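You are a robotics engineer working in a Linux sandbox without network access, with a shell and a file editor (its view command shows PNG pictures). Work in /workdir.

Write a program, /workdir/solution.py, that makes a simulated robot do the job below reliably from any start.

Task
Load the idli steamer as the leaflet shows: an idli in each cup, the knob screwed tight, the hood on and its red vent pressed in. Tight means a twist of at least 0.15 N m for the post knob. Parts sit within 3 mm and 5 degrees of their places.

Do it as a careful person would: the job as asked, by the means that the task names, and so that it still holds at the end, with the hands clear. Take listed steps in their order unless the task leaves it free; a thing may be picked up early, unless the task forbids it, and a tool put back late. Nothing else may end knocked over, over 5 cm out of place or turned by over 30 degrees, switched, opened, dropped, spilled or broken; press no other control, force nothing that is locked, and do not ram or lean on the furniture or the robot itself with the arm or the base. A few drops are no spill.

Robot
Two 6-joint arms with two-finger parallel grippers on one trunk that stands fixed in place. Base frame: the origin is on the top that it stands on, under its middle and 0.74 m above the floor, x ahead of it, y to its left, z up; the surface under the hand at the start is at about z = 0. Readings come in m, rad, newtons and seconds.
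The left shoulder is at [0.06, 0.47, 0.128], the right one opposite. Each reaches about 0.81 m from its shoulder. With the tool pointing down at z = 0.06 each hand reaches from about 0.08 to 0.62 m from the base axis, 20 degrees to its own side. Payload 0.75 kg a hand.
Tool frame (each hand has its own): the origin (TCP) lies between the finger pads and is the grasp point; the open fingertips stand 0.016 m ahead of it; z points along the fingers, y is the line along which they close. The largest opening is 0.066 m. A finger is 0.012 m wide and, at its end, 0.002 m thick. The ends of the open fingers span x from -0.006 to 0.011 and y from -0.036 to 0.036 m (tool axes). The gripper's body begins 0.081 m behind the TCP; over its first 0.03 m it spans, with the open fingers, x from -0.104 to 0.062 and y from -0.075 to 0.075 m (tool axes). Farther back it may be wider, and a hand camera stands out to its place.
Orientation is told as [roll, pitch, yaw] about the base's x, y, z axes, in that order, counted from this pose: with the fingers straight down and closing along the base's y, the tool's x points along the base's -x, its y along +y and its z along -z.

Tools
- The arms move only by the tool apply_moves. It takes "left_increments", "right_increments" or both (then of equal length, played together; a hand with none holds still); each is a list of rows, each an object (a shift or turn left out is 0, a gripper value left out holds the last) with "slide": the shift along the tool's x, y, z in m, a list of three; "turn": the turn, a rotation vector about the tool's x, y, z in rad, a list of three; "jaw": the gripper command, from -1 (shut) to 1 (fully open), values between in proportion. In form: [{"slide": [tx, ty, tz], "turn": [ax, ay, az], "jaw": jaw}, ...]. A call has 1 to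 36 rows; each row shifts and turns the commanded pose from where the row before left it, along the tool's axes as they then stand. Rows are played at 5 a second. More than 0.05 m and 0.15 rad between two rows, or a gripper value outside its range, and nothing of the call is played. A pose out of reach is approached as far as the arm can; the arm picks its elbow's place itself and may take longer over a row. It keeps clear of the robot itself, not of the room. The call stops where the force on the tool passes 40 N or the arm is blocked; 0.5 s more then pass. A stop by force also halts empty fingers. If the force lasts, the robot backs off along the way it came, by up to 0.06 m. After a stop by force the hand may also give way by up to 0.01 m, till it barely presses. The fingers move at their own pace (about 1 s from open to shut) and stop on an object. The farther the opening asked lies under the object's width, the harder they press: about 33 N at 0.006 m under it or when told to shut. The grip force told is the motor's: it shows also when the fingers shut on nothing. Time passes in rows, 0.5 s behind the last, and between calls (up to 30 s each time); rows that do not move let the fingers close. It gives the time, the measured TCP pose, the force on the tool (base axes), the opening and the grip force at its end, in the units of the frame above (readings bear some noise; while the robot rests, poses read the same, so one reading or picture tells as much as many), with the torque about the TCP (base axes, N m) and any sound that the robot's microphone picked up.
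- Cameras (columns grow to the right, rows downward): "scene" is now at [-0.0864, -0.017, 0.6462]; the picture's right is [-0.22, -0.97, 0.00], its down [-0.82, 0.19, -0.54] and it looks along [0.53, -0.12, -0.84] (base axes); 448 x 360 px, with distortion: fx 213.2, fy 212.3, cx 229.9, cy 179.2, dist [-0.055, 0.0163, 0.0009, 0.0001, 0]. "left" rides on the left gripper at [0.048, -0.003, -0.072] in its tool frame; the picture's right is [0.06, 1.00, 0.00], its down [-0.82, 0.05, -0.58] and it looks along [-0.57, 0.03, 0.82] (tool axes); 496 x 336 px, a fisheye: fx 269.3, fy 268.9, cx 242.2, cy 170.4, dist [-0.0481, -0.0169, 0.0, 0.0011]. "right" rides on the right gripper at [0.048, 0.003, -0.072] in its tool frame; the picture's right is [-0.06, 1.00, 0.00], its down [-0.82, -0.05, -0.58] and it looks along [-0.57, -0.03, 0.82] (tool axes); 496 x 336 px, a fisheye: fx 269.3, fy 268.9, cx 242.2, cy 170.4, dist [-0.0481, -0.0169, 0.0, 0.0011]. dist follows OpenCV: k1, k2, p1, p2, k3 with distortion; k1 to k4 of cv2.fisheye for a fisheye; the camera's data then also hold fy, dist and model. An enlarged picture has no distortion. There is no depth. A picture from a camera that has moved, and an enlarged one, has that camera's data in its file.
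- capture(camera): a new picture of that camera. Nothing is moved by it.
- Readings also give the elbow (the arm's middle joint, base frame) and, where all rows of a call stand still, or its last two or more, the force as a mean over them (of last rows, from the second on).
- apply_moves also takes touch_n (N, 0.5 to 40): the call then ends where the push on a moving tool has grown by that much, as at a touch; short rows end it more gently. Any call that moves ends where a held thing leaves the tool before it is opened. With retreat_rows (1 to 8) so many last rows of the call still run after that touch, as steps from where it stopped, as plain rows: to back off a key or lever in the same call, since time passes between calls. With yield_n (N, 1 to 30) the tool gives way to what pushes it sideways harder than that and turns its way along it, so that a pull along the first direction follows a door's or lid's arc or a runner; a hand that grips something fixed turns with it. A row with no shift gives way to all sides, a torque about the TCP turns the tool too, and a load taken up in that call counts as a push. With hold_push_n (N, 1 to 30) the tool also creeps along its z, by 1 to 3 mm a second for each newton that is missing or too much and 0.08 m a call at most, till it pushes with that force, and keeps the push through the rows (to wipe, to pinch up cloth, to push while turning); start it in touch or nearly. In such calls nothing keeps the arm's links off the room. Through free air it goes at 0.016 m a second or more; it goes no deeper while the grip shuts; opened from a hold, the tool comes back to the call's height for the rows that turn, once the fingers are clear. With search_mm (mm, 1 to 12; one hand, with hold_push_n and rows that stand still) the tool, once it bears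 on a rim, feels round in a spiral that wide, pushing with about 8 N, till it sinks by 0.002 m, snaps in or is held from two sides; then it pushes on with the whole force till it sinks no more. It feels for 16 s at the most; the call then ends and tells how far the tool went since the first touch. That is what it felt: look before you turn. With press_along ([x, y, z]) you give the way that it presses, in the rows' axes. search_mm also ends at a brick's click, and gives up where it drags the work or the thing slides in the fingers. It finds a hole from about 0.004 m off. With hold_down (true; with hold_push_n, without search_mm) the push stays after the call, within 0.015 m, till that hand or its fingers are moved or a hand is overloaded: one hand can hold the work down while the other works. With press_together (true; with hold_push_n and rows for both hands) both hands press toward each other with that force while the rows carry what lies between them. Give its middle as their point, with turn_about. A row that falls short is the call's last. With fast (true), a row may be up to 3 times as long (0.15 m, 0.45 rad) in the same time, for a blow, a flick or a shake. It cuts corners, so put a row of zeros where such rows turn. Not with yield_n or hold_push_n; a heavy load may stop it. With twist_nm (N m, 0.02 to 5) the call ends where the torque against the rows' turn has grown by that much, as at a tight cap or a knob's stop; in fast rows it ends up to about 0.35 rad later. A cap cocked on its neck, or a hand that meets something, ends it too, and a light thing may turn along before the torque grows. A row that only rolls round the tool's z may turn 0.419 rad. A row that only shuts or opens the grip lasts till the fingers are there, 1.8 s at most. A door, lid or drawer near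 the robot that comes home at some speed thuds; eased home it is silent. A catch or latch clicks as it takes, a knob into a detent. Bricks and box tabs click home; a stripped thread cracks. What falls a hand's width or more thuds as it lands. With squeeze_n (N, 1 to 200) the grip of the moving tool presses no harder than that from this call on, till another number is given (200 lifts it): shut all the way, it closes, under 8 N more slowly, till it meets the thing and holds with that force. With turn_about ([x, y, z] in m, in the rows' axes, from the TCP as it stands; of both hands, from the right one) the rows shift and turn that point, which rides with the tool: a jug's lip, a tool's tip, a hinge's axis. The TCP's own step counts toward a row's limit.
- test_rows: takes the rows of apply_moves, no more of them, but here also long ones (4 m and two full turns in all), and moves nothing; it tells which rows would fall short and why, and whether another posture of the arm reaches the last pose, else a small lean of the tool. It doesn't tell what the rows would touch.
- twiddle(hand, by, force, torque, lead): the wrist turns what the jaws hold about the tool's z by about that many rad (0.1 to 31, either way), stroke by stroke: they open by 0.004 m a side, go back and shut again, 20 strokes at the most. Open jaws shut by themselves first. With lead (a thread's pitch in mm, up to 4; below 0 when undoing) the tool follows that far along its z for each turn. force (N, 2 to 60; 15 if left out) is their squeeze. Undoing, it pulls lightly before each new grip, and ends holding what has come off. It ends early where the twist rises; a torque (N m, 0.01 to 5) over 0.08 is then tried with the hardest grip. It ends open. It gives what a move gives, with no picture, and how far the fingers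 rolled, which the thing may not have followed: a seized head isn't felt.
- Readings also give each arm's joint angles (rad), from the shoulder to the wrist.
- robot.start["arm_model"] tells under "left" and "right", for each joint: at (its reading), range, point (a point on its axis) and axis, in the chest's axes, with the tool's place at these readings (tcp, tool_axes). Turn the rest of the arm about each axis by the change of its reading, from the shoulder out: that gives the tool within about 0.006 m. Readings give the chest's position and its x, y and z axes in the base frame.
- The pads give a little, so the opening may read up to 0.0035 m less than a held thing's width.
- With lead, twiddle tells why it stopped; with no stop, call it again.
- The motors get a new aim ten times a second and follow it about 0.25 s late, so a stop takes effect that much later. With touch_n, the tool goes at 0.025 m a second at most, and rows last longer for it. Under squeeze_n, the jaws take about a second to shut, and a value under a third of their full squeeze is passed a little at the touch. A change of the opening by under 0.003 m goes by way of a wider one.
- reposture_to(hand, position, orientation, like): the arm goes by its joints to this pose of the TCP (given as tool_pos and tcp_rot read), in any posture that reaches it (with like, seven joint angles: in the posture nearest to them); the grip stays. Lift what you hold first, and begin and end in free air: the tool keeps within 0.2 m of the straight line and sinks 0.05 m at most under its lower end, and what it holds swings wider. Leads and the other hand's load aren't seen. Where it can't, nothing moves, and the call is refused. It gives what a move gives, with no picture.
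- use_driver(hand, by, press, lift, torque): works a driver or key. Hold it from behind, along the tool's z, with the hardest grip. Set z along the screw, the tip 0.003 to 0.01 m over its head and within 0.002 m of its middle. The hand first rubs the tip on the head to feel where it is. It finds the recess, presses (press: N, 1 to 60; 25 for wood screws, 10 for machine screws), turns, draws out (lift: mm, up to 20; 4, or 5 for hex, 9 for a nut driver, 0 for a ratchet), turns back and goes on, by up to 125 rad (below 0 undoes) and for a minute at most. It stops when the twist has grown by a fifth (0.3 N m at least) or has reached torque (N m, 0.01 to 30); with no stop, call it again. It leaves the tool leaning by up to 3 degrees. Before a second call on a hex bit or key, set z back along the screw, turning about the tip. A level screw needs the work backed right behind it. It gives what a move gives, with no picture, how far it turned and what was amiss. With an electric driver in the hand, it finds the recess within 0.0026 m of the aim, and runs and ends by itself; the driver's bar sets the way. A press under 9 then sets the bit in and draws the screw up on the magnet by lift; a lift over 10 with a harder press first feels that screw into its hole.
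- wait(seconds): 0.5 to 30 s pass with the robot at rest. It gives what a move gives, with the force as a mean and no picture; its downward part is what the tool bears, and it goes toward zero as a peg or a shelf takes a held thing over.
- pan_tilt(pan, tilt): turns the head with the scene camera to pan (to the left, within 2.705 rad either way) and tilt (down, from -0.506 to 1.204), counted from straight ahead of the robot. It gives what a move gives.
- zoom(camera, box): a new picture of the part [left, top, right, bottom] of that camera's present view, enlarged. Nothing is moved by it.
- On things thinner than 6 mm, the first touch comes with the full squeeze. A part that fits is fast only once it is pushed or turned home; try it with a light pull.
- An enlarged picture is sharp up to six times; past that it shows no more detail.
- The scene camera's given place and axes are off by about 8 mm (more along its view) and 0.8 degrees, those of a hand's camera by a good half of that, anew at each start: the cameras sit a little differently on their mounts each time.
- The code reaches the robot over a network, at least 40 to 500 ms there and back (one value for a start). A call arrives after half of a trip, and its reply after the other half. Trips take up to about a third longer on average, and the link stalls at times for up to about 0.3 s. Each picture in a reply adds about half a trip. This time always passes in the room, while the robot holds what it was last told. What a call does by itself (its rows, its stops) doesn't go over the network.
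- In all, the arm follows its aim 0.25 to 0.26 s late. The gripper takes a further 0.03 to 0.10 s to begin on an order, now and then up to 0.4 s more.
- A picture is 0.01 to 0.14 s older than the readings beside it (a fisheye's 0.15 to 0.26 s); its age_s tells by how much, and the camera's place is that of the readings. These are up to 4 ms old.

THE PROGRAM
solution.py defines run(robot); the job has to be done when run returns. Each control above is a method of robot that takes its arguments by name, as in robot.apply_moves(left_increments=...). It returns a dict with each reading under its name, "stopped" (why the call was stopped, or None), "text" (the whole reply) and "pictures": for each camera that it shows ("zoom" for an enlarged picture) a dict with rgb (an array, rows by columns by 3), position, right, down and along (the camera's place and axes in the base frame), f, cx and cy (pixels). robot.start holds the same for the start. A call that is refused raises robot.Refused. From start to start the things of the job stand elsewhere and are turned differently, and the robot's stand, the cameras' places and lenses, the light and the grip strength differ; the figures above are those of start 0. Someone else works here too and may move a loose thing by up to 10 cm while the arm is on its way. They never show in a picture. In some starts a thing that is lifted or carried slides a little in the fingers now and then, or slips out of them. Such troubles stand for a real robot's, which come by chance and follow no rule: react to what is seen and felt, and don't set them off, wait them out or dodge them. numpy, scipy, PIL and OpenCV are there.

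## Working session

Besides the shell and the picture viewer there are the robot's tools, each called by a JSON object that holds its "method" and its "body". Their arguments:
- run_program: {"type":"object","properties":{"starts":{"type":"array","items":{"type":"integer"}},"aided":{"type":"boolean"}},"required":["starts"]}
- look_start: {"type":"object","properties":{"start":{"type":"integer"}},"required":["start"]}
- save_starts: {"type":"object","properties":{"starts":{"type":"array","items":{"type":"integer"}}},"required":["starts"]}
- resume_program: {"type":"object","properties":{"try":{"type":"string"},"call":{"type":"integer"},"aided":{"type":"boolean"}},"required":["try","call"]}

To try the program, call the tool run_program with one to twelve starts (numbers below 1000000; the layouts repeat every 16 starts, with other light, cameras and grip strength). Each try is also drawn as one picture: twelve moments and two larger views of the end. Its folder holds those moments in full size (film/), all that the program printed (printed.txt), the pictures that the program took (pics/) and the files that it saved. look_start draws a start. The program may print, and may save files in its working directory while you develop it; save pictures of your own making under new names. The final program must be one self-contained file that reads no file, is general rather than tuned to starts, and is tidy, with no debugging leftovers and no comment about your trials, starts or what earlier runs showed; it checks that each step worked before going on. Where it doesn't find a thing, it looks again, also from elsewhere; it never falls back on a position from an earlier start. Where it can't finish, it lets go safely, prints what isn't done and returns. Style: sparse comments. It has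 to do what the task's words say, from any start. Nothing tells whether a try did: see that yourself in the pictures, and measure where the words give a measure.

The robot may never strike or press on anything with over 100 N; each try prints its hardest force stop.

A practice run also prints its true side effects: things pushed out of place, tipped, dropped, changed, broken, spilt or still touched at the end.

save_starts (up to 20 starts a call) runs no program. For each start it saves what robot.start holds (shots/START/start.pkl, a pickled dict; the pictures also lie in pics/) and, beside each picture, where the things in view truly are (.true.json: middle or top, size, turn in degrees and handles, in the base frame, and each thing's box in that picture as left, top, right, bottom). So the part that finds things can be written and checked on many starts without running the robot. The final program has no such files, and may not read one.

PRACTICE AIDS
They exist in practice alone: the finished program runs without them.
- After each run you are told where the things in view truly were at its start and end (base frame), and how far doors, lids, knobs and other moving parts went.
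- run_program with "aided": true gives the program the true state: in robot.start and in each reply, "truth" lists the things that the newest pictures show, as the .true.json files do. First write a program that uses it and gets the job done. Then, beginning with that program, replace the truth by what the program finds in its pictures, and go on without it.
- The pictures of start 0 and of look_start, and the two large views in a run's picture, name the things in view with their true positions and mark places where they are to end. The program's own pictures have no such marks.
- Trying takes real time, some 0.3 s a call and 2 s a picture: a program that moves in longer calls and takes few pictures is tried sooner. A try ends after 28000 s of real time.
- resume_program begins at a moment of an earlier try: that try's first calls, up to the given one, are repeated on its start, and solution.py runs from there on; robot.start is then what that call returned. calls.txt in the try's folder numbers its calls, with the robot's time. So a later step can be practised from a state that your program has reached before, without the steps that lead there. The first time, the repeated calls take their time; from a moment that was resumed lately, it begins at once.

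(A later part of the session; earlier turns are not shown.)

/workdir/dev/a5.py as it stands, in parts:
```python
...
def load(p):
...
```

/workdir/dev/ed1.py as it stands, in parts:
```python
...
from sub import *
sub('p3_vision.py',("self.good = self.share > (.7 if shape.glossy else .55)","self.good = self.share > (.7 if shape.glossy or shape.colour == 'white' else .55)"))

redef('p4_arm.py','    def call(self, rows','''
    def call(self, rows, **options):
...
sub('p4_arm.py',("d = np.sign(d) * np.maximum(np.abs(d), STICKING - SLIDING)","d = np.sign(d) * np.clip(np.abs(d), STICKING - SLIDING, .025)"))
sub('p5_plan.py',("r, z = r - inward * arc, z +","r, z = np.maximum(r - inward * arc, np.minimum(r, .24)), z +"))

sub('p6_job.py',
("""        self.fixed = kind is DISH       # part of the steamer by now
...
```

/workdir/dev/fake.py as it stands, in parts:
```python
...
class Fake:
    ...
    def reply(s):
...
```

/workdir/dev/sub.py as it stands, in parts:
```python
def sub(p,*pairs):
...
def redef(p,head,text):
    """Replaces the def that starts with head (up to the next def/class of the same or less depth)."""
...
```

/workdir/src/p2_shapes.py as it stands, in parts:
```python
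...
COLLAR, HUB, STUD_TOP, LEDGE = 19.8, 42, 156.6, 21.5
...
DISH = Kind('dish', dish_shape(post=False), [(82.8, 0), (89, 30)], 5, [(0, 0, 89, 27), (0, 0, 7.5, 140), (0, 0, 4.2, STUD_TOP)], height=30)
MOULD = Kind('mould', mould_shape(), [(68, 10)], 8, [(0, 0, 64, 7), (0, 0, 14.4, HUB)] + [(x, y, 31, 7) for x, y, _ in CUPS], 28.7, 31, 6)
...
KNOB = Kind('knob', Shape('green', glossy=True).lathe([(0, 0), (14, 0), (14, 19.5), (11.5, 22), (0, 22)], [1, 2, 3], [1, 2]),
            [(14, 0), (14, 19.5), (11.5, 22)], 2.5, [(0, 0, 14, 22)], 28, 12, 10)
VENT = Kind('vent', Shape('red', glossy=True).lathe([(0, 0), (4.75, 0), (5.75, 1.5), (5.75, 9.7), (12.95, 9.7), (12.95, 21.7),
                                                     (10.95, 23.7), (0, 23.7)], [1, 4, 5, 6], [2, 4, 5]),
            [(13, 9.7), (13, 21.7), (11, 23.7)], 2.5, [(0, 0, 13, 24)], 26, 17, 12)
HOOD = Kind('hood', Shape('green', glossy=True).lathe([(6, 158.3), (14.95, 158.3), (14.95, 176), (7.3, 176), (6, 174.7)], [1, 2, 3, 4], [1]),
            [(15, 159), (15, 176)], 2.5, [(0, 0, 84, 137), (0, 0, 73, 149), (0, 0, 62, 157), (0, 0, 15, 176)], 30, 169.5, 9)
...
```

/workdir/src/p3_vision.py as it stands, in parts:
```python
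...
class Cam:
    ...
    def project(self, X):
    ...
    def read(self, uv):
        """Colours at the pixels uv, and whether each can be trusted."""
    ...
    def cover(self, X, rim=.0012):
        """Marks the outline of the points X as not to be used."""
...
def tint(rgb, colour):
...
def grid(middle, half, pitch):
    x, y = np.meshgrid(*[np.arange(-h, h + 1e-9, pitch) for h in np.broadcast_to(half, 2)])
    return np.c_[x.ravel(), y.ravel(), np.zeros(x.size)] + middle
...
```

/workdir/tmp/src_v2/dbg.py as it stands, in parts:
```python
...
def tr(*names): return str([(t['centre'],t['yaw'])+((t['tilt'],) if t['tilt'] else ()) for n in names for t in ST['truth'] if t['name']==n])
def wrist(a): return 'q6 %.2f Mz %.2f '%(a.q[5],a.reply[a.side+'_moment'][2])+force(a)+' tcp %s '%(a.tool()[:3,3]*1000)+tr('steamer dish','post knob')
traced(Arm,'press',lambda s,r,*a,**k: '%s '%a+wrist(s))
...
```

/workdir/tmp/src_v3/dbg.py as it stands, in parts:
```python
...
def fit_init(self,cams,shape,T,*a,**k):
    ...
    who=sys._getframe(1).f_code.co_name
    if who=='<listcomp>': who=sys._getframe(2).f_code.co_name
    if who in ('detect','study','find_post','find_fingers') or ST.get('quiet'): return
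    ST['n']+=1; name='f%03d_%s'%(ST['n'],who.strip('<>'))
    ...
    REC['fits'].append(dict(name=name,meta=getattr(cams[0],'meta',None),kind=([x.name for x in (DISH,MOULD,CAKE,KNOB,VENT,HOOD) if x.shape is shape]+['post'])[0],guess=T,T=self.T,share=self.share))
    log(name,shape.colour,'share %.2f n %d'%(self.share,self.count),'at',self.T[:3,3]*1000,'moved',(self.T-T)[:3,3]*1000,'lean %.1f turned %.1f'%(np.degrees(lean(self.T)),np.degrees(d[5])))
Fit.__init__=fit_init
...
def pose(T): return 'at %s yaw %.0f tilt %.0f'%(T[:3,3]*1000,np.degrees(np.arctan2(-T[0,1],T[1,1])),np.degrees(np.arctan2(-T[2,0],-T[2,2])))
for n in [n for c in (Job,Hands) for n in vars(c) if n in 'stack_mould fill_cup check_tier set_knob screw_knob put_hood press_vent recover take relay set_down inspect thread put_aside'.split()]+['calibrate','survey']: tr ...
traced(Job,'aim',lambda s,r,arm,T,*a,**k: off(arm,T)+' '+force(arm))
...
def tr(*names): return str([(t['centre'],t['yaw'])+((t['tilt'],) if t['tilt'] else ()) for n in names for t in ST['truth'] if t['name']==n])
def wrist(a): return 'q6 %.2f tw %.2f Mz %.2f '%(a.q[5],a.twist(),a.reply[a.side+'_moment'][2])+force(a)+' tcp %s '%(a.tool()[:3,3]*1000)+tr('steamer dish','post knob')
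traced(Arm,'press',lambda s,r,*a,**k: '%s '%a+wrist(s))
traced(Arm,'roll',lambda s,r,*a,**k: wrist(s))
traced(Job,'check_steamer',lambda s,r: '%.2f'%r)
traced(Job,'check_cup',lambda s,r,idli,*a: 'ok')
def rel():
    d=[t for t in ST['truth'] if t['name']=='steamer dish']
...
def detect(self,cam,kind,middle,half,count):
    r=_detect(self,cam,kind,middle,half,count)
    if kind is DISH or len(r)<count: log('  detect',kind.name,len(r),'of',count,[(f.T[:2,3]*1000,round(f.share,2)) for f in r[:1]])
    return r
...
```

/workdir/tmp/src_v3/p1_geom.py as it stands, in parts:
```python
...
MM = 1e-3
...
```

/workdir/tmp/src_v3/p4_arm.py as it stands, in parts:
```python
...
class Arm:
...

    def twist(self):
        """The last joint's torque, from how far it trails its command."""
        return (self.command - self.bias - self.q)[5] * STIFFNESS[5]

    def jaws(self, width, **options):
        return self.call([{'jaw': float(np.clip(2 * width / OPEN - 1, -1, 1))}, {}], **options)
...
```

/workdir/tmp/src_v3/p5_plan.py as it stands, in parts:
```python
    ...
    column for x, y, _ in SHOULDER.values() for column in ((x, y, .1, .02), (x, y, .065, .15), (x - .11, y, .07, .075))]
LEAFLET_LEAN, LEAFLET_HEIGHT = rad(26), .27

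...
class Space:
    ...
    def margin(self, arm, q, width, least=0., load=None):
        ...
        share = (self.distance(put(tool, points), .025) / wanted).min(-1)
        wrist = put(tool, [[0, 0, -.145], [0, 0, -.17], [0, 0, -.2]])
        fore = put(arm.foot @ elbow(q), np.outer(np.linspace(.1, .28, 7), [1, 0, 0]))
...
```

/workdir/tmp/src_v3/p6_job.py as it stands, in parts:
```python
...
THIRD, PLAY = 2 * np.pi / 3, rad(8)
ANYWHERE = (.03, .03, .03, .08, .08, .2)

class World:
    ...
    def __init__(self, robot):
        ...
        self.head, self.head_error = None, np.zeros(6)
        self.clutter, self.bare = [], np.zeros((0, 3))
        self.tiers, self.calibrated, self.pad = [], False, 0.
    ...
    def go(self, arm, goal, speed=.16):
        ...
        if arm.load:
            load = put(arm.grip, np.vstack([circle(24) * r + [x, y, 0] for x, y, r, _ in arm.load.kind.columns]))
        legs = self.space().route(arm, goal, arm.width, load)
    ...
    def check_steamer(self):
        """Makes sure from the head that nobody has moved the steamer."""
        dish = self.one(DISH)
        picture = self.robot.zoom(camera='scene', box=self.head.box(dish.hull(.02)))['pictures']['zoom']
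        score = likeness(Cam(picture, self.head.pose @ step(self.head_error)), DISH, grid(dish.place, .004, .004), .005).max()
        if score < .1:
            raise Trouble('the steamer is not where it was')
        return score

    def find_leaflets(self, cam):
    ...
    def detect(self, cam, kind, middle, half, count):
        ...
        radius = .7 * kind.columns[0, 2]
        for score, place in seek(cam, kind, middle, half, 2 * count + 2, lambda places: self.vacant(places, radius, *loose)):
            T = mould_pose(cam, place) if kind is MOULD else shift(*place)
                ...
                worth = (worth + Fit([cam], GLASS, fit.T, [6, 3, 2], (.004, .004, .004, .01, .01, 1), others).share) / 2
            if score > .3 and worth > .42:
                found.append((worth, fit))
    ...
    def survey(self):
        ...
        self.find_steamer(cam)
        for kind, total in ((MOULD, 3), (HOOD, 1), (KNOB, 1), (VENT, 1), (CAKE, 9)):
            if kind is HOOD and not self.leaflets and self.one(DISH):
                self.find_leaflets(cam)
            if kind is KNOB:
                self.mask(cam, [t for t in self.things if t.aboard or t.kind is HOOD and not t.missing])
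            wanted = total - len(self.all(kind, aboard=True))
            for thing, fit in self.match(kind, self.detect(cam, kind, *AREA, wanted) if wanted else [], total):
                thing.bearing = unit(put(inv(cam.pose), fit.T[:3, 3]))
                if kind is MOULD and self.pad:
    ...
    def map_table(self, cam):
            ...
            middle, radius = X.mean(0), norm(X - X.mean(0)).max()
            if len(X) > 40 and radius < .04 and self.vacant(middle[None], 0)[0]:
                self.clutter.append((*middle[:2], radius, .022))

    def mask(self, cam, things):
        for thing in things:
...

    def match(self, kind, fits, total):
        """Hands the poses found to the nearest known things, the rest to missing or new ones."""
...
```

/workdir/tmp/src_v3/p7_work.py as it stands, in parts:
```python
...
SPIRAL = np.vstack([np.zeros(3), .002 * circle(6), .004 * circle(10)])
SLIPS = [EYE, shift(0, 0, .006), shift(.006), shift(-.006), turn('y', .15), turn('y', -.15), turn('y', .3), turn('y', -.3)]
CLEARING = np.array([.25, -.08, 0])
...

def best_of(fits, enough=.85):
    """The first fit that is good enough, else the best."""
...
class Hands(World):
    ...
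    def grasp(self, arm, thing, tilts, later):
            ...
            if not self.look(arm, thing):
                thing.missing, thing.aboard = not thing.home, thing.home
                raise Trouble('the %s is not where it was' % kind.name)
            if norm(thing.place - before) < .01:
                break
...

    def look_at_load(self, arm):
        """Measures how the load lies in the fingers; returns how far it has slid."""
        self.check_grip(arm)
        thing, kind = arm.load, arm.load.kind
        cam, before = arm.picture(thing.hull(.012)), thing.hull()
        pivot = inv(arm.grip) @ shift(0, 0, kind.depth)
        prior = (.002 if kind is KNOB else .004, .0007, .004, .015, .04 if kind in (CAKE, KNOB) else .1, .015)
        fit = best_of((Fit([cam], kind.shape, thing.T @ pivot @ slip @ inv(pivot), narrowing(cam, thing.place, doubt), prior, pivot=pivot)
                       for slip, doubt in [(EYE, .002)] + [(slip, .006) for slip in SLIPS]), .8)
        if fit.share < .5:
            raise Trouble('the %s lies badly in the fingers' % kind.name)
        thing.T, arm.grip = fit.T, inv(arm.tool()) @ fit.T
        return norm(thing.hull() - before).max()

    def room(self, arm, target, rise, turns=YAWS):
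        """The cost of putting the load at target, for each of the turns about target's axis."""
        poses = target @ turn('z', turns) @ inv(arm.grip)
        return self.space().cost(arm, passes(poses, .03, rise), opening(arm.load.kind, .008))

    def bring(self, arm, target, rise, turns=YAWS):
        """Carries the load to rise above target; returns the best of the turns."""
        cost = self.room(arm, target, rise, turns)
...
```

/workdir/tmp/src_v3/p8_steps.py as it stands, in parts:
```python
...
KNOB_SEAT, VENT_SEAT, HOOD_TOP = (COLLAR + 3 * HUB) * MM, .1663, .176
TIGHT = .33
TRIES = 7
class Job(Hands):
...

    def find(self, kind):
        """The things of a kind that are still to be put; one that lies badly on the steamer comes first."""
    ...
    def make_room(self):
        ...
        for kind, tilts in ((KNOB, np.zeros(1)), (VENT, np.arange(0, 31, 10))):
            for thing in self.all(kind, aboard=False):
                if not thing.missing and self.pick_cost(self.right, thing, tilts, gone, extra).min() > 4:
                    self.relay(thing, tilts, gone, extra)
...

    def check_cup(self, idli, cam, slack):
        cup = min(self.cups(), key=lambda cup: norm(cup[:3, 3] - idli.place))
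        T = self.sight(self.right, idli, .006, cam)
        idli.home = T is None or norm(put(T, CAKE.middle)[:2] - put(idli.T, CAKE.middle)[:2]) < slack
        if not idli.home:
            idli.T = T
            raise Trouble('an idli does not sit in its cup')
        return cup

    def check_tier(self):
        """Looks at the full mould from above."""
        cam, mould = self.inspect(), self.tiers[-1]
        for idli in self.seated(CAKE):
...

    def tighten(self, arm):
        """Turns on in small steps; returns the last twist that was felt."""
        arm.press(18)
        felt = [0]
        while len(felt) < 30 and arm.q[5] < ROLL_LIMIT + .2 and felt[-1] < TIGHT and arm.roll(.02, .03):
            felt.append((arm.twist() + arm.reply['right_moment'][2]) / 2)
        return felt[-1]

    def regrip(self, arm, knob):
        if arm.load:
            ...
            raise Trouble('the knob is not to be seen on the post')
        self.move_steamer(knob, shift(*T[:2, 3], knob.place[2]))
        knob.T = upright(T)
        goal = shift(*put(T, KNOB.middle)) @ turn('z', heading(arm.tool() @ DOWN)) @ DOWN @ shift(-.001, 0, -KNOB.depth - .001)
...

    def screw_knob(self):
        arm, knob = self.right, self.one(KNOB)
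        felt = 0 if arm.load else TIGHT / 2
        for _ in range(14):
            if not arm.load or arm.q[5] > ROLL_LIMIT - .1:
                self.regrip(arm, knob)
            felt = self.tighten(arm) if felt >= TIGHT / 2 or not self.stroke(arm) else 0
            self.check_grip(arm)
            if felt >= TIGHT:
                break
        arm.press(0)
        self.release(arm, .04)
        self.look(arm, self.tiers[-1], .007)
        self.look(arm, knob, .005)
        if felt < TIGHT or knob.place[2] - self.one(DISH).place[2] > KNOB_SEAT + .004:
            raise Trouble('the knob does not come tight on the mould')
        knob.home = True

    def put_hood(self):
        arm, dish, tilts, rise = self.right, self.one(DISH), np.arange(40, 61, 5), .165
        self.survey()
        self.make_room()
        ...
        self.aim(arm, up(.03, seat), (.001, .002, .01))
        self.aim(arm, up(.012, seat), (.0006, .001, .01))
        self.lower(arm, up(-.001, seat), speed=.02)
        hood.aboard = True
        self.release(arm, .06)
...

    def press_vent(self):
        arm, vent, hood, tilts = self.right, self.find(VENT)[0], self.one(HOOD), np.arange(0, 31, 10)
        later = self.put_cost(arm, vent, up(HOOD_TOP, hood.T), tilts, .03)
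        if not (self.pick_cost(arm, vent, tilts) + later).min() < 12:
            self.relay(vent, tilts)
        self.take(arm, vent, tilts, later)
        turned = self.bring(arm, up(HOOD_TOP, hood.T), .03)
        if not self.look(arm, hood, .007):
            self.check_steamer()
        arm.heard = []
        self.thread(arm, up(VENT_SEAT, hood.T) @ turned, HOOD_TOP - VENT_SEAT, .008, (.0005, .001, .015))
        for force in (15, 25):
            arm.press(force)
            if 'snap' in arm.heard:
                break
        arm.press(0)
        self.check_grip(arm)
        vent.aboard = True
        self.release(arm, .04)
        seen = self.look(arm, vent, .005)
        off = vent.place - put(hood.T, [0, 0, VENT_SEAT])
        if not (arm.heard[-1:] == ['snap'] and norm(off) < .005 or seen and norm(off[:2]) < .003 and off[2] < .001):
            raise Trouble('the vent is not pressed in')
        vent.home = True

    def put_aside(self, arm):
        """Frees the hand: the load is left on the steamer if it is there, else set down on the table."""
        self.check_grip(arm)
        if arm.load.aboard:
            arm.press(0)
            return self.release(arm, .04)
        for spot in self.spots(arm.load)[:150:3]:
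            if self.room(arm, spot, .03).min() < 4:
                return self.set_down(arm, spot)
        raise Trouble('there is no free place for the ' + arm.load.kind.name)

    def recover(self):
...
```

```bash
cd /workdir && python3 - <<'EOF'
import sys; sys.path.insert(0,'dev')
from sub import *
sub('p5_plan.py',("""LEAFLET_LEAN, LEAFLET_HEIGHT""","""BARRED = [(0, 0, .066)] + [(x, y, .129) for x, y, _ in SHOULDER.values()]      # the robot keeps its open fingers out of these
LEAFLET_LEAN, LEAFLET_HEIGHT"""),
("""        wrist = put(tool, [[0, 0, -.145]""","""        sides = put(tool, [[0, .045, -.02], [0, -.045, -.02]])[..., :2]
        for x, y, r in BARRED:
            share = np.minimum(share, (norm(sides - [x, y]).min(-1) - r) / .004)
        wrist = put(tool, [[0, 0, -.145]"""))
sub('p6_job.py',
("""ANYWHERE = (""","""COUNT = {MOULD: 3, HOOD: 1, KNOB: 1, VENT: 1, CAKE: 9}
ANYWHERE = ("""),
("self.clutter, self.bare = [], np.zeros((0, 3))","self.clutter, self.phantoms, self.bare = [], [], np.zeros((0, 3))"),
("""            load = put(arm.grip, np.vstack([circle(24) * r + [x, y, 0] for x, y, r, _ in arm.load.kind.columns]))""",
"""            load = put(arm.grip, np.vstack([circle(12 + int(r * 400)) * r + [x, y, -.008] for x, y, r, _ in arm.load.kind.columns]))"""),
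("""        for kind, total in ((MOULD, 3), (HOOD, 1), (KNOB, 1), (VENT, 1), (CAKE, 9)):
""","""        for kind in COUNT:
"""),
("""                self.mask(cam, [t for t in self.things if t.aboard or t.kind is HOOD and not t.missing])
            wanted = total - len(self.all(kind, aboard=True))
            for thing, fit in self.match(kind, self.detect(cam, kind, *AREA, wanted) if wanted else [], total):
""","""                self.mask(cam)
            wanted = COUNT[kind] - len(self.all(kind, aboard=True))
            fits = self.detect(cam, kind, *AREA, wanted + 1) if wanted else []
            fits = [fit for fit in fits if all(k is not kind or norm(fit.T[:2, 3] - p[:2]) > .015 for k, p in self.phantoms)]
            for thing, fit in self.match(kind, cam, fits):
"""),
("self.vacant(middle[None], 0)[0]","self.vacant(middle[None], .018)[0]"),
("            if score > .3 and worth > .42:","            if score > .3 and worth > .42:"),
("seek(cam, kind, middle, half, 2 * count + 2,","seek(cam, kind, middle, half, 2 * count + 1,"),
("""        if score < .1:
            raise Trouble('the steamer is not where it was')
        return score
""","""        if score < .2:
            raise Trouble('the steamer is not where it was')
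"""))
redef('p6_job.py','    def mask(self, cam, things):','''
    def mask(self, cam):
        """Blanks out the steamer and the hood's knob."""
        for thing in [t for t in self.things if t.aboard or t.kind is HOOD and not t.missing]:
            cam.cover(thing.hull())
            if thing.kind is DISH:
                cam.cover(put(thing.T, np.vstack([circle(8) * .006, circle(8) * .004 + [0, 0, STUD_TOP * MM]])), 0)
''')
redef('p6_job.py','    def match(self, kind, fits, total):','''
    def match(self, kind, cam, fits):
        """Hands each pose found to the thing known there, else to a missing or a new one, else to one whose place is empty."""
        free, pairs = [t for t in self.all(kind, aboard=False) if all(t is not arm.load for arm in self.arms)], []

        def claim(thing, fit):
            way = norm(thing.place - fit.T[:3, 3])
            if thing.missing or way < .025:
                return way + thing.missing
            return way + (3 if cam.read(cam.project(thing.hull(.005)))[1].all() else np.inf)

        for fit in sorted(fits, key=lambda fit: min([claim(t, fit) for t in free] + [1])):
            thing = min(free, key=lambda t: claim(t, fit), default=None)
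            cost = claim(thing, fit) if thing else np.inf
            if cost > 3 and len(self.all(kind)) < COUNT[kind]:
                thing = Thing(kind, fit.T)
                self.things.append(thing)
            elif cost < 3.13:
                free.remove(thing)
            else:
                continue
            thing.T, thing.missing = shift(*fit.T[:2, 3], 0) @ turn('z', heading(fit.T)), False
            pairs.append((thing, fit))
        return pairs
''')
sub('p7_work.py',
("SLIPS = [EYE, shift(0, 0, .006), shift(.006), shift(-.006), turn('y', .15), turn('y', -.15), turn('y', .3), turn('y', -.3)]",
 "SLIDES = [EYE, shift(0, 0, .006), shift(0, 0, -.006), shift(.006), shift(-.006), shift(0, 0, .012)]\nSWINGS = list(turn('y', np.outer([.15, .3, .45, .6, .8], [1, -1]).ravel()))"),
("""                thing.missing, thing.aboard = not thing.home, thing.home
                raise Trouble('the %s is not where it was' % kind.name)""",
"""                thing.missing, thing.aboard = not thing.home, thing.home
                self.phantoms.append((kind, thing.place))
                raise Trouble('the %s is not where it was' % kind.name)"""))
redef('p7_work.py','def best_of(fits, enough=.85):','''
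def best_of(fits):
    """The first fit that is good enough, else the best, where the first has a start."""
    tried = []
    for fit in fits:
        if fit.strength > .85:
            return fit
        tried.append(fit)
    return max(tried, key=lambda fit: fit.strength + .07 * (fit is tried[0]))
''')
redef('p7_work.py','    def look_at_load(self, arm):','''
    def look_at_load(self, arm):
        """Measures how the load lies in the fingers; returns how far it has slid."""
        self.check_grip(arm)
        thing, kind = arm.load, arm.load.kind
        cam, before = arm.picture(thing.hull(.012)), thing.hull()
        prior = (.002 if kind is KNOB else .004, .0007, .004, .015, .04 if kind in (CAKE, KNOB) else .1, .015)

        def fitted(T, doubt):
            return Fit([cam], kind.shape, T, narrowing(cam, put(T, kind.middle), doubt), prior, pivot=inv(T) @ pads)

        pads = arm.tool() @ shift(0, 0, kind.depth)
        slips = [(EYE, .002)] + [(slip, .006) for slip in SLIDES + SWINGS[:2 if kind is CAKE else None]]
        fit = best_of(fitted(pads @ slip @ inv(pads) @ thing.T, doubt) for slip, doubt in slips)
        if norm(put(fit.T, kind.hull) - put(thing.T, kind.hull)).max() > .003:
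            fit = fitted(fit.T, .003)
        if fit.strength < .45:
            raise Trouble('the %s lies badly in the fingers' % kind.name)
        thing.T, arm.grip = fit.T, inv(arm.tool()) @ fit.T
        return norm(thing.hull() - before).max()
''')
sub('p4_arm.py',('''    def twist(self):
        """The last joint's torque, from how far it trails its command."""
        return (self.command - self.bias - self.q)[5] * STIFFNESS[5]

''',''))
sub('p8_steps.py',("TIGHT = .33","TIGHT = .3"),
("""            for thing in self.all(kind, aboard=False):
                if not thing.missing and""","""            self.locate(kind)
            for thing in self.all(kind, aboard=False):
                if not thing.missing and"""),
("np.arange(40, 61, 5), .165","np.arange(40, 61, 5), .175"),
("""        self.aim(arm, up(.012, seat), (.0006, .001, .01))
        self.lower(arm, up(-.001, seat), speed=.02)
""","""        seat = self.thread(arm, seat, .009, .01, (.0006, .001, .01))
"""))
redef('p8_steps.py','    def find(self, kind):','''
    def lacking(self, kind):
        return COUNT[kind] - sum(not t.missing for t in self.all(kind))

    def locate(self, kind):
        """Seeks things that are not accounted for: from the head, then with the hand where the head cannot see."""
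        if self.lacking(kind):
            self.survey()
        if self.lacking(kind) and kind is CAKE and self.tiers:
            self.search_mould()
        tall = [t.place * [1, 1, 0] for t in self.all(DISH) + self.all(HOOD, aboard=False)]
        lost = [t.place * [1, 1, 0] for t in self.all(kind) if t.missing]
        for point in lost + [p + .15 * unit(p) for p in tall] + list(grid([.3, -.17, 0], (.12, .3), (.24, .3))):
            if self.lacking(kind) and any(self.view(self.right, point, *way, .26) for way in ((0, -10), (40, 5), (-40, 5), (0, 30))):
                cam = self.right.picture()
                self.mask(cam)
                self.match(kind, cam, [fit for fit in self.detect(cam, kind, point, .16, min(COUNT[kind], 5)) if fit.good])

    def search_mould(self):
        """An idli that was lost on the way may have fallen on the top mould."""
        cam, mould = self.inspect(), self.tiers[-1]
        taken = np.array([mould.place] + [t.place for t in self.all(CAKE, aboard=True) if t.place[2] > mould.place[2] - .003])
        for idli in [t for t in self.all(CAKE) if t.missing][:1]:
            for _, place in seek(cam, CAKE, mould.place + [0, 0, .007], .07, 2, lambda X: norm((X[:, None] - taken)[..., :2]).min(1) > .03):
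                fit = Fit([cam], CAKE.shape, shift(*place), narrowing(cam, place, .006), (.008, .008, .004, .1, .1, .001),
                          self.screens(mould), shift(*CAKE.middle))
                if idli.missing and fit.good and abs(fit.T[2, 3] - place[2]) < .012:
                    idli.T, idli.aboard, idli.missing = fit.T, True, False

    def find(self, kind):
        """The things of a kind that are still to be put; one that lies badly on the steamer comes first."""
        self.locate(kind)
        found = [t for t in self.all(kind) if not t.home and not t.missing]
        if not found:
            raise Trouble('no %s was found' % kind.name)
        return [t for t in found if t.aboard] or found
''')
redef('p8_steps.py','    def check_cup(self, idli, cam, slack):','''
    def check_cup(self, idli, cam, slack):
        T = self.sight(self.right, idli, .006, cam)
        idli.home = T is None or norm(put(T, CAKE.middle)[:2] - put(idli.T, CAKE.middle)[:2]) < slack
        if not idli.home:
            idli.T = T
            raise Trouble('an idli does not sit in its cup')
        rgb, seen = cam.read(cam.project(put(idli.T, circle(12) * .012 + CAKE.middle)))
        if T is None and (tint(rgb, 'orange') * seen).mean() > .8:
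            idli.home, idli.aboard, idli.missing = False, False, True
            raise Trouble('a cup is empty')
''')
redef('p8_steps.py','    def tighten(self, arm):','''
    def tighten(self, arm):
        """Turns on in small steps; returns the twist that was reached."""
        arm.press(10)
        level, felt = arm.tool()[2, 3], [0, 0, 0]
        while len(felt) < 25 and np.mean(felt[-3:]) < TIGHT and arm.tool()[2, 3] > level - .003 and arm.roll(.03, .04):
            felt.append(arm.reply['right_moment'][2])
        return np.mean(felt[-3:])
''')
sub('p8_steps.py',("""        self.move_steamer(knob, shift(*T[:2, 3], knob.place[2]))
""","""        dish = self.one(DISH)
        self.move_steamer(dish, shift(*(T - dish.T)[:2, 3]) @ dish.T)
"""))
redef('p8_steps.py','    def screw_knob(self):','''
    def screw_knob(self):
        arm, knob, dish = self.right, self.one(KNOB), self.one(DISH)
        snug, felt = not arm.load, 0
        for _ in range(14):
            if snug or arm.q[5] > ROLL_LIMIT - .1:
                self.regrip(arm, knob)
            height = knob.place[2] - dish.place[2]
            if snug:
                felt = self.tighten(arm)
            snug = felt > TIGHT / 2 if snug else not self.stroke(arm)
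            self.check_grip(arm)
            if felt >= TIGHT:
                break
        arm.press(0)
        self.release(arm, .04)
        knob.T = up(height, dish.T)
        if felt < TIGHT or height > KNOB_SEAT + .004:
            raise Trouble('the knob does not come tight on the mould')
        knob.T, knob.home = up(KNOB_SEAT, dish.T), True
''')
redef('p8_steps.py','    def press_vent(self):','''
    def press_vent(self):
        arm, vent, hood, tilts = self.right, self.find(VENT)[0], self.one(HOOD), np.arange(0, 31, 10)
        later = self.put_cost(arm, vent, up(HOOD_TOP, hood.T), tilts, .03)
        if not (self.pick_cost(arm, vent, tilts) + later).min() < 12:
            self.relay(vent, tilts)
        self.take(arm, vent, tilts, later)
        turned = self.bring(arm, up(HOOD_TOP, hood.T), .03)
        if not self.look(arm, hood, .007):
            self.check_steamer()
        arm.heard = []
        self.thread(arm, up(VENT_SEAT, hood.T) @ turned, HOOD_TOP - VENT_SEAT, .0075, (.0005, .001, .015))
        vent.aboard = True
        self.release(arm, .04)
        if not self.look(arm, vent, .005) or norm(vent.place - put(hood.T, [0, 0, VENT_SEAT])) > .006:
            raise Trouble('the vent is not in the hood')
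        self.push(arm, put(vent.T, [0, 0, VENT.rings[-1, 1]]))
        if arm.heard[-1:] != ['snap']:
            raise Trouble('the vent did not snap in')
        vent.home = True

    def push(self, arm, point):
        """Presses down on the point with the shut fingertips till something snaps."""
        tips = np.array([[-.002, 0, .016], [.008, 0, .016]])
        T = arm.tool()
        corners = put(T, tips)
        T = shift(*point - [*corners.mean(0)[:2], corners[:, 2].min()]) @ T
        arm.jaws(0, squeeze_n=SQUEEZE[CAKE])
        arm.slide(up(.012, T))
        arm.slide(up(.001, T), speed=.03, free=False)
        for force in (10, 16, 22, 28):
            if 'snap' not in arm.heard:
                arm.press(force)
        arm.press(0)
        arm.slide(up(.04, arm.tool()))
''')
sub('p3_vision.py',("""    x, y = np.meshgrid(*[np.arange(-h, h + 1e-9, pitch) for h in np.broadcast_to(half, 2)])""",
"""    x, y = np.meshgrid(*[np.arange(-h, h + 1e-9, p) for h, p in zip(np.broadcast_to(half, 2), np.broadcast_to(pitch, 2))])"""))
sub('dbg.py',("'q6 %.2f tw %.2f Mz %.2f '%(a.q[5],a.twist(),","'q6 %.2f Mz %.2f '%(a.q[5],"),
("traced(Job,'check_steamer',lambda s,r: '%.2f'%r)\n",""),
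("traced(Job,'check_cup',lambda s,r,idli,*a: 'ok')\n",""),
("'share %.2f n %d'%(self.share,self.count)","'share %.2f/%.2f n %d'%(self.share,self.strength,self.count)"),
("    if who=='<listcomp>': who=sys._getframe(2).f_code.co_name\n","""    fr=sys._getframe(1)
    while who in ('<listcomp>','<genexpr>','best_of','fitted'): fr=fr.f_back; who=fr.f_code.co_name
"""),
("if kind is DISH or len(r)<count:","if kind is DISH or len(r)<count-1:"),
("inspect thread put_aside'","inspect thread put_aside push search_mould'"))
EOF
cat dev/dry.py | head -60; sed -i 's/\.0049\*/.0059*/' dev/fin.py
```

```text
"""Dry run of the plan on saved layouts: perception stubbed by the truth."""
import sys,os,pickle,json,glob,types,time
sys.path[:0]=['/workdir','/workdir/dev']; os.makedirs('/workdir/tmp/dry'+sys.argv[1],exist_ok=True); os.chdir('/workdir/tmp/dry'+sys.argv[1])
exec(''.join(open(f).read() for f in sorted(glob.glob('/workdir/src/p[1-9]*.py'))+['/workdir/src/dbg.py']))
import fake
S=types.SimpleNamespace(**globals())
NAMES={'steamer dish':DISH,'idli mould':MOULD,'idli':CAKE,'post knob':KNOB,'steam vent':VENT,'steamer hood':HOOD}
LX=[.565,.545,.545,.515,.59,.59,.535,.555,.565,.525,.585,.515,.52,.59,.555,.52]
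LY=[-.2,-.14,-.06,-.04,-.07,-.11,-.06,-.07,-.1,-.05,-.11,-.05,-.04,-.1,-.07,-.06]
def dry(s):
    f=fake.Fake(s,S); job=Job(f); f.calls=0; worst=[9,None]
    def calibrate():
        for c in ('scene','left','right'):
            for t in json.load(open(f'/workdir/shots/{s}/pics/000_{c}.true.json'))['things']:
                k=NAMES[t['name']]; T=shift(*t['centre'][:2],max(t['foot_top_z'][0],0))@turn('z',rad(t['yaw']+90))@shift(.0049 if k is MOULD else 0)
                if not any(norm(T[:3,3]-U.place)<.005 for U in job.things): job.things.append(Thing(k,T))
        job.leaflets=[(LX[s],LY[s]-.4,LY[s]),(LX[s],.27,.8)]; job.pad=0; job.marks=[1]; job.calibrated=True
        P=grid([.25,-.03,0],(.2,.27),.021); job.bare=np.c_[P[:,:2],P[:,0]*0+.2]
        for a in job.arms: f.T[a.side]=PARK[a.side].copy()
        for a in job.arms: a.read(f.reply()); a.command=a.q.copy()
    job.calibrate=calibrate
    def survey():
        for a in job.arms: job.park(a)
        for t in job.things: t.missing=False
    job.survey=survey
    job.sight=lambda arm,thing,*a,**k: thing.T
    job.look_at_load=lambda arm: job.check_grip(arm) or 0.
    for name in ('check_steamer',): setattr(job,name,lambda *a,**k: True)
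    move=f.apply_moves
    def apply_moves(**k):
        f.calls+=1; r=move(**k); ST['t']=f.t
        for a in job.arms:
            if f.w[a.side]<.001:
                near=min(job.things,key=lambda t:norm(put(t.T,t.kind.middle)-put(f.T[a.side],[0,0,t.kind.depth]))); f.w[a.side]=near.kind.width-.001
        return f.reply()
    f.apply_moves=apply_moves
    def twiddle(**k): f.w['right']=.036; return dict(f.reply(),stopped='twist')
    f.twiddle=twiddle; t0=time.time(); out='ok'
    try:
        def screw():
            k=job.one(KNOB); job.release(job.right); k.T=up(KNOB_SEAT,job.one(DISH).T); k.home=True
        job.screw_knob=screw
        while job.remaining():
            action=job.remaining()[0]
            if action.__name__=='press_vent': job.right.press=lambda f: job.right.heard.append('snap')
            action()
        job.park(job.right)
    except Trouble as e: out='%s: %s'%(action.__name__,e)
    print(s,out,'robot %.0f s, %d calls, cpu %.0f s'%(f.t,f.calls,time.time()-t0),flush=True)
SLIDING*=0
for s in map(int,sys.argv[2:]): log('=====',s); dry(s)
```

```bash
cd /workdir && cat build.sh && wc -l src/*.py && cat src/p1_geom.py src/p2_shapes.py
```

```text
#!/bin/bash
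# ./build.sh final | ./build.sh [dev/extra.py]
cd /workdir
if [ "$1" = final ]; then cat src/p[1-9]*.py > solution.py; else cat src/p[1-9]*.py src/dbg.py $1 > solution.py; fi
python3 -m py_compile solution.py && wc solution.py
  128 src/dbg.py
  132 src/p1_geom.py
  141 src/p2_shapes.py
  196 src/p3_vision.py
  169 src/p4_arm.py
  138 src/p5_plan.py
  361 src/p6_job.py
  225 src/p7_work.py
  357 src/p8_steps.py
 1847 total
"""Loads the idli steamer: moulds and idlis tier by tier, then the knob, the hood and its vent."""
import copy
import itertools

import cv2
import numpy as np
from scipy.optimize import least_squares
from scipy.spatial.transform import Rotation

MM = 1e-3
rad = np.radians
EYE = np.eye(4)
DOWN = np.diag([-1., 1, -1, 1])


# ---------------------------------------------------------------- geometry

def shift(x=0., y=0., z=0.):
    p = np.stack(np.broadcast_arrays(x, y, z), -1)
    T = np.tile(EYE, p.shape[:-1] + (1, 1))
    T[..., :3, 3] = p
    return T


def turn(axis, angle):
    T = np.tile(EYE, np.shape(angle) + (1, 1))
    i, j = {'x': (1, 2), 'y': (2, 0), 'z': (0, 1)}[axis]
    T[..., i, i] = T[..., j, j] = np.cos(angle)
    T[..., j, i] = np.sin(angle)
    T[..., i, j] = -np.sin(angle)
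    return T


def step(d):
    T = shift(*d[:3])
    T[:3, :3] = cv2.Rodrigues(np.array(d[3:6], float))[0]
    return T


def gap(T):
    return np.concatenate([T[..., :3, 3], Rotation.from_matrix(T[..., :3, :3]).as_rotvec()], -1)


def put(T, X):
    return np.asarray(X) @ np.swapaxes(T[..., :3, :3], -1, -2) + (T[..., None, :3, 3] if T.ndim > 2 else T[:3, 3])


inv = np.linalg.inv


def norm(v):
    return np.linalg.norm(v, axis=-1)


def unit(v):
    return v / (norm(v)[..., None] + 1e-12)


def wrap(a, period=2 * np.pi):
    return (a + period / 2) % period - period / 2


def ramp(x, a, b):
    return np.clip((x - a) / (b - a), 0, 1)


def circle(n):
    a = np.arange(n) * 2 * np.pi / n
    return np.c_[np.cos(a), np.sin(a), 0 * a]


def heading(T):
    return np.arctan2(T[..., 1, 0] - T[..., 0, 1], T[..., 0, 0] + T[..., 1, 1])


def lean(T):
    return np.arccos(np.clip(T[..., 2, 2], -1, 1))


def upright(T):
    return shift(*T[:3, 3]) @ turn('z', heading(T))


def hand(yaw, tilt):
    """Fingers down, then tipped forward by tilt toward the direction yaw."""
    return turn('z', yaw) @ turn('y', -tilt) @ DOWN


def between(A, B, u):
    d = gap(inv(A) @ B)
    return np.array([A @ step(d * t) for t in u])


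# -------------------------------------------------------------- kinematics

SHOULDER = {'left': np.array([.06, .47, .128]), 'right': np.array([.06, -.47, .128])}
UPPER, CRANK, FORE, WRIST = .3, .05955, .3, .1997
LOW = np.array([-3.05, -1.81, .035, -3.05, 0, -3.05])
HIGH = np.array([3.05, 1.22, 3.1, 3.05, 2.19, 3.05])
FLANGE = shift(WRIST) @ turn('y', np.pi / 2)


def elbow(q):
    return turn('z', q[..., 0]) @ turn('y', q[..., 1]) @ shift(CRANK, 0, UPPER) @ turn('y', q[..., 2] - np.pi / 2)


def forward(q):
    """Tool pose seen from the shoulder."""
    return elbow(q) @ shift(FORE) @ turn('x', q[..., 3]) @ turn('y', q[..., 4]) @ turn('x', q[..., 5]) @ FLANGE


def inverse(T):
    """Joint angles for a tool pose seen from the shoulder; NaN where it is out of reach."""
    W = T @ inv(FLANGE)
    x, y, z = np.moveaxis(W[..., :3, 3], -1, 0)
    r, a = np.hypot(x, y), np.hypot(CRANK, UPPER)
    d = np.hypot(r, z)
    with np.errstate(invalid='ignore'):
        rise = np.arctan2(z, r) + np.arccos((a * a + d * d - FORE ** 2) / (2 * a * d))
    swing, lift = np.arctan2(y, x), np.arctan2(UPPER, CRANK) - rise
    pitch = -np.arctan2(z - a * np.sin(rise), r - a * np.cos(rise))
    M = turn('y', -pitch) @ turn('z', -swing) @ W
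    return np.stack([swing, lift, pitch - lift + np.pi / 2, np.arctan2(M[..., 1, 0], -M[..., 2, 0]),
                     np.arccos(np.clip(M[..., 0, 0], -1, 1)), np.arctan2(M[..., 0, 1], M[..., 0, 2])], -1)


def strain(q):
    """Cost of a posture; infinite at a limit, at full stretch or with a straight wrist."""
    room = np.minimum(q - LOW, HIGH - q) - [.05, .05, .5, .1, .22, .1]
    cost = (ramp(room, .3, 0) ** 2).sum(-1) + .03 * (q[..., 3] ** 2 + q[..., 5] ** 2)
    return np.where((room > 0).all(-1), cost, np.inf)


# ------------------------------------------------------- shapes of the parts

class Shape:
    """Sharp edges, conical faces and solid tests of a part; sizes are given in mm."""

    def __init__(self, colour, glossy=False):
        self.colour, self.glossy = colour, glossy
        self.edges, self.cones, self.solids = np.zeros((0, 4, 3)), [], []

    def add(self, X, tangent, normal1, normal2):
        self.edges = np.concatenate([self.edges, np.stack(np.broadcast_arrays(X * MM, tangent, normal1, normal2), 1)])

    def line(self, a, b, normal1, normal2, n):
        a, b, normal1, normal2 = np.array([a, b, normal1, normal2], float)
        self.add(a + np.linspace(.1, .9, n)[:, None] * (b - a), unit(b - a), unit(normal1), unit(normal2))

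    def lathe(self, profile, edges, cones=(), at=(0, 0, 0), keep=None, solid=True):
        P, at = np.array(profile, float), np.array(at, float)
        N = unit(np.roll(P, -1, 0) - P)[:, ::-1] * [1, -1]
        for i in edges:
            e = circle(int(np.clip(P[i, 0] * 3, 48, 144)))
            X = at + e * P[i, 0] + [0, 0, P[i, 1]]
            k = keep(X) if keep else slice(None)
            self.add(X[k], np.cross([0, 0, 1], e[k]), *[e[k] * n[0] + [0, 0, n[1]] for n in (N[i - 1], N[i])])
        self.cones += [(P[i] * MM, P[i + 1] * MM, N[i]) for i in cones]
        if solid:
            grid = np.zeros((P.max(0)[::-1] * 4 + 4).astype(int), np.uint8)
            cv2.fillPoly(grid, [np.round(P * 4 + [0, 1]).astype(np.int32)], 1)
            self.solids.append(lambda X: grid[np.clip(X[..., 2] * 4 + 1.5, 0, len(grid) - 1).astype(int), np.minimum(
                np.hypot(X[..., 0], X[..., 1]) * 4 + .5, grid.shape[1] - 1).astype(int)] > 0)
        return self

    def hides(self, X, eye):
        depth = np.r_[np.arange(2.5, 12, 1.2), np.arange(12, 170, 2.)]
        Y = X[:, None] / MM + unit(eye - X)[:, None] * depth[:, None]
        hit = np.zeros(Y.shape[:2], bool)
        for solid in self.solids:
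            hit |= solid(Y)
        return (hit & (depth * MM < norm(eye - X)[:, None])).any(1)

    def outline(self, eye):
        """Edge points seen from eye: place, tangent, outward direction and whether on the silhouette."""
        X, tangent, normal1, normal2 = self.edges.transpose(1, 0, 2)
        facing = np.array([(n * unit(eye - X)).sum(1) for n in (normal1, normal2)])
        k = facing.max(0) > .03
        found = [(X[k], tangent[k], unit(normal1 + normal2)[k], facing.min(0)[k] < .03)]
        for a, b, n in self.cones:
            cos = (a[0] - n[1] * (eye[2] - a[1]) / n[0]) / (np.hypot(*eye[:2]) + 1e-9)
            count = int(np.clip(norm(b - a) / 1.2e-3, 3, 16))
            for side in (-1, 1) if abs(cos) < 1 else ():
                B = turn('z', np.arctan2(eye[1], eye[0]) + side * np.arccos(cos))[:3, [0, 2]].T
                found.append(((a + np.linspace(.12, .88, count)[:, None] * (b - a)) @ B, np.tile(unit(b - a) @ B, (count, 1)),
                              np.tile(n @ B, (count, 1)), np.ones(count, bool)))
        X, tangent, out, rim = map(np.concatenate, zip(*found))
        k = ~self.hides(X + out * 6e-4, eye)
        return X[k], tangent[k], out[k], rim[k]


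COLLAR, HUB, STUD_TOP, LEDGE = 19.8, 42, 156.6, 21.5
CUPS = -42.9 * circle(3)
CUP_FLOOR = 2.6


def dish_shape(post):
    s = Shape('green').lathe([(0, 0), (82.8, 0), (88.8, 30), (86, 30), (85, 21), (80.2, 21), (79.1, 5.2), (13, 5.2),
                              (13, 19.1), (0, 19.1)], [1, 2, 5, 6, 7, 8], [7])
    s.lathe([(0, 144.5), (4.05, 144.5), (4.05, STUD_TOP - 1.2), (3.05, STUD_TOP), (0, STUD_TOP)], [2, 3], [1, 2])
    corners = np.vstack([put(turn('z', k * 2 * np.pi / 3), [[7.75, -1.41, 0], [7.75, 1.41, 0]]) for k in range(3)])
    foot, neck, top = corners + [0, 0, COLLAR], corners + [0, 0, 133], corners * .56 + [0, 0, 144.5]
    side, taper = (unit(np.cross(np.roll(a, -1, 0) - a, b - a)) for a, b in ((foot, neck), (neck, top)))
    for k in range(6 if post else 0):
        s.line(foot[k], neck[k], side[k - 1], side[k], 24)
        s.line(neck[k], top[k], taper[k - 1], taper[k], 6)
        if k % 2:
            s.line(neck[k], neck[(k + 1) % 6], side[k], taper[k], 6)
    s.solids.append(lambda X: (X[..., 2] > 0) & (X[..., 2] < 144.5) & (
        X @ side.T < (side * corners).sum(1) * np.interp(X[..., 2:], [133, 144.5], [1, .56])).all(-1))
    return s


def mould_shape():
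    s, hub, plate, cup, floor, z = Shape('orange'), 14.36, 63.9, 30.85, 14.8, 10.4

    def from_cup(X):
        return np.min([np.hypot(X[..., 0] - c[0], X[..., 1] - c[1]) for c in CUPS], 0)

    s.lathe([(0, 0), (hub, 0), (hub, z), (hub, HUB), (0, HUB)], [3], [2])
    s.lathe([(plate, z - 2), (plate, z), (hub, z), (hub, HUB)], [1, 2], keep=lambda X: from_cup(X) > cup + 1, solid=False)
    bowl = [(0, 0), (floor, 0), (cup, z - 1.5), (cup, z), (cup - 1, z), (floor, CUP_FLOOR), (0, CUP_FLOOR)]
    for c in CUPS:
        s.lathe(bowl, [3], at=c, keep=lambda X: norm(X[:, :2]) > plate + 1, solid=False)
        s.lathe(bowl, [5], at=c, solid=False)
    hole = 11 * circle(3)
    for k in range(3):
        s.line(hole[k - 1] + [0, 0, HUB], hole[k] + [0, 0, HUB], [0, 0, 1], -hole[k - 1] - hole[k], 14)
    s.solids.append(lambda X: ((norm(X[..., :2]) < plate) | (from_cup(X) < cup))
                    & (np.abs(X[..., 2] + 1.5 - np.interp(from_cup(X), [floor, cup], [CUP_FLOOR, z])) < 1.4))
    return s


def fingers_shape(width):
    s, eye = Shape('dark'), np.array([48, 0, -72])
    a, b, c = np.array([[8, .08, 16], [-2, .1, 16.13], [8, 1.51, 16]]) + [0, width / MM / 2, 0]
    for p, q, out, n in ((a, b, [0, -1, 0], 12), (b, b + [-8.3, 2.5, -24], [0, -1, 0], 14),
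                         (c, c + [5.2, 9.6, -24], [1, 0, 0], 14), (a, c, [1, 0, 1], 3)):
        for mirror in np.array([[1, 1, 1], [1, -1, 1]]):
            view = unit(eye - p * mirror)
            across = unit(np.cross(view, (q - p) * mirror))
            across *= np.sign(across @ (out * mirror))
            s.line(p * mirror, q * mirror, across + view, across - view, n)
    return s


class Kind:
    """rings (radius, height) outline the part for a search and columns (x, y, radius, top) for clearance.

    It is gripped where it is width wide, at that height, depth ahead of the TCP.
    """

    def __init__(self, name, shape, rings, blur, columns, width=0, height=0, depth=0):
        self.name, self.shape = name, shape
        self.rings, self.blur, self.columns = np.array(rings) * MM, blur * MM, np.array(columns) * MM
        self.width, self.depth, self.middle = width * MM, depth * MM, np.array([0, 0, height * MM])
        self.hull = np.vstack([circle(24) * r + [0, 0, z] for r, z in self.rings])


DISH = Kind('dish', dish_shape(post=False), [(82.8, 0), (89, 30)], 5, [(0, 0, 89, 27), (0, 0, 7.5, 140), (0, 0, 4.2, STUD_TOP)], height=30)
MOULD = Kind('mould', mould_shape(), [(68, 10)], 8, [(0, 0, 64, 7), (0, 0, 14.4, HUB)] + [(x, y, 31, 7) for x, y, _ in CUPS], 28.7, 31, 6)
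CAKE = Kind('idli', Shape('white').lathe([(0, 0), (12, 0), (25.9, 8.6), (26.5, 14.8), (25.2, 16.9), (12, 21.4), (0, 22.4)], [2, 3, 4], [2]),
            [(25.9, 8.6), (14, 21.5), (25.2, 16.9), (26.5, 14.8)], 2.5, [(0, 0, 26.5, 15), (0, 0, 18, 22)], 53, 14.3, 12)
KNOB = Kind('knob', Shape('green', glossy=True).lathe([(0, 0), (14, 0), (14, 19.5), (11.5, 22), (0, 22)], [1, 2, 3], [1, 2]),
            [(14, 0), (14, 19.5), (11.5, 22)], 2.5, [(0, 0, 14, 22)], 28, 12, 10)
VENT = Kind('vent', Shape('red', glossy=True).lathe([(0, 0), (4.75, 0), (5.75, 1.5), (5.75, 9.7), (12.95, 9.7), (12.95, 21.7),
                                                     (10.95, 23.7), (0, 23.7)], [1, 4, 5, 6], [2, 4, 5]),
            [(13, 9.7), (13, 21.7), (11, 23.7)], 2.5, [(0, 0, 13, 24)], 26, 17, 12)
HOOD = Kind('hood', Shape('green', glossy=True).lathe([(6, 158.3), (14.95, 158.3), (14.95, 176), (7.3, 176), (6, 174.7)], [1, 2, 3, 4], [1]),
            [(15, 159), (15, 176)], 2.5, [(0, 0, 84, 137), (0, 0, 73, 149), (0, 0, 62, 157), (0, 0, 15, 176)], 30, 169.5, 9)
POST = dish_shape(post=True)
GLASS = Shape('clear').lathe([(0, 0), (84.5, 0), (82, 135), (61, 158), (0, 158)], [1, 2, 3], [1, 2])
```

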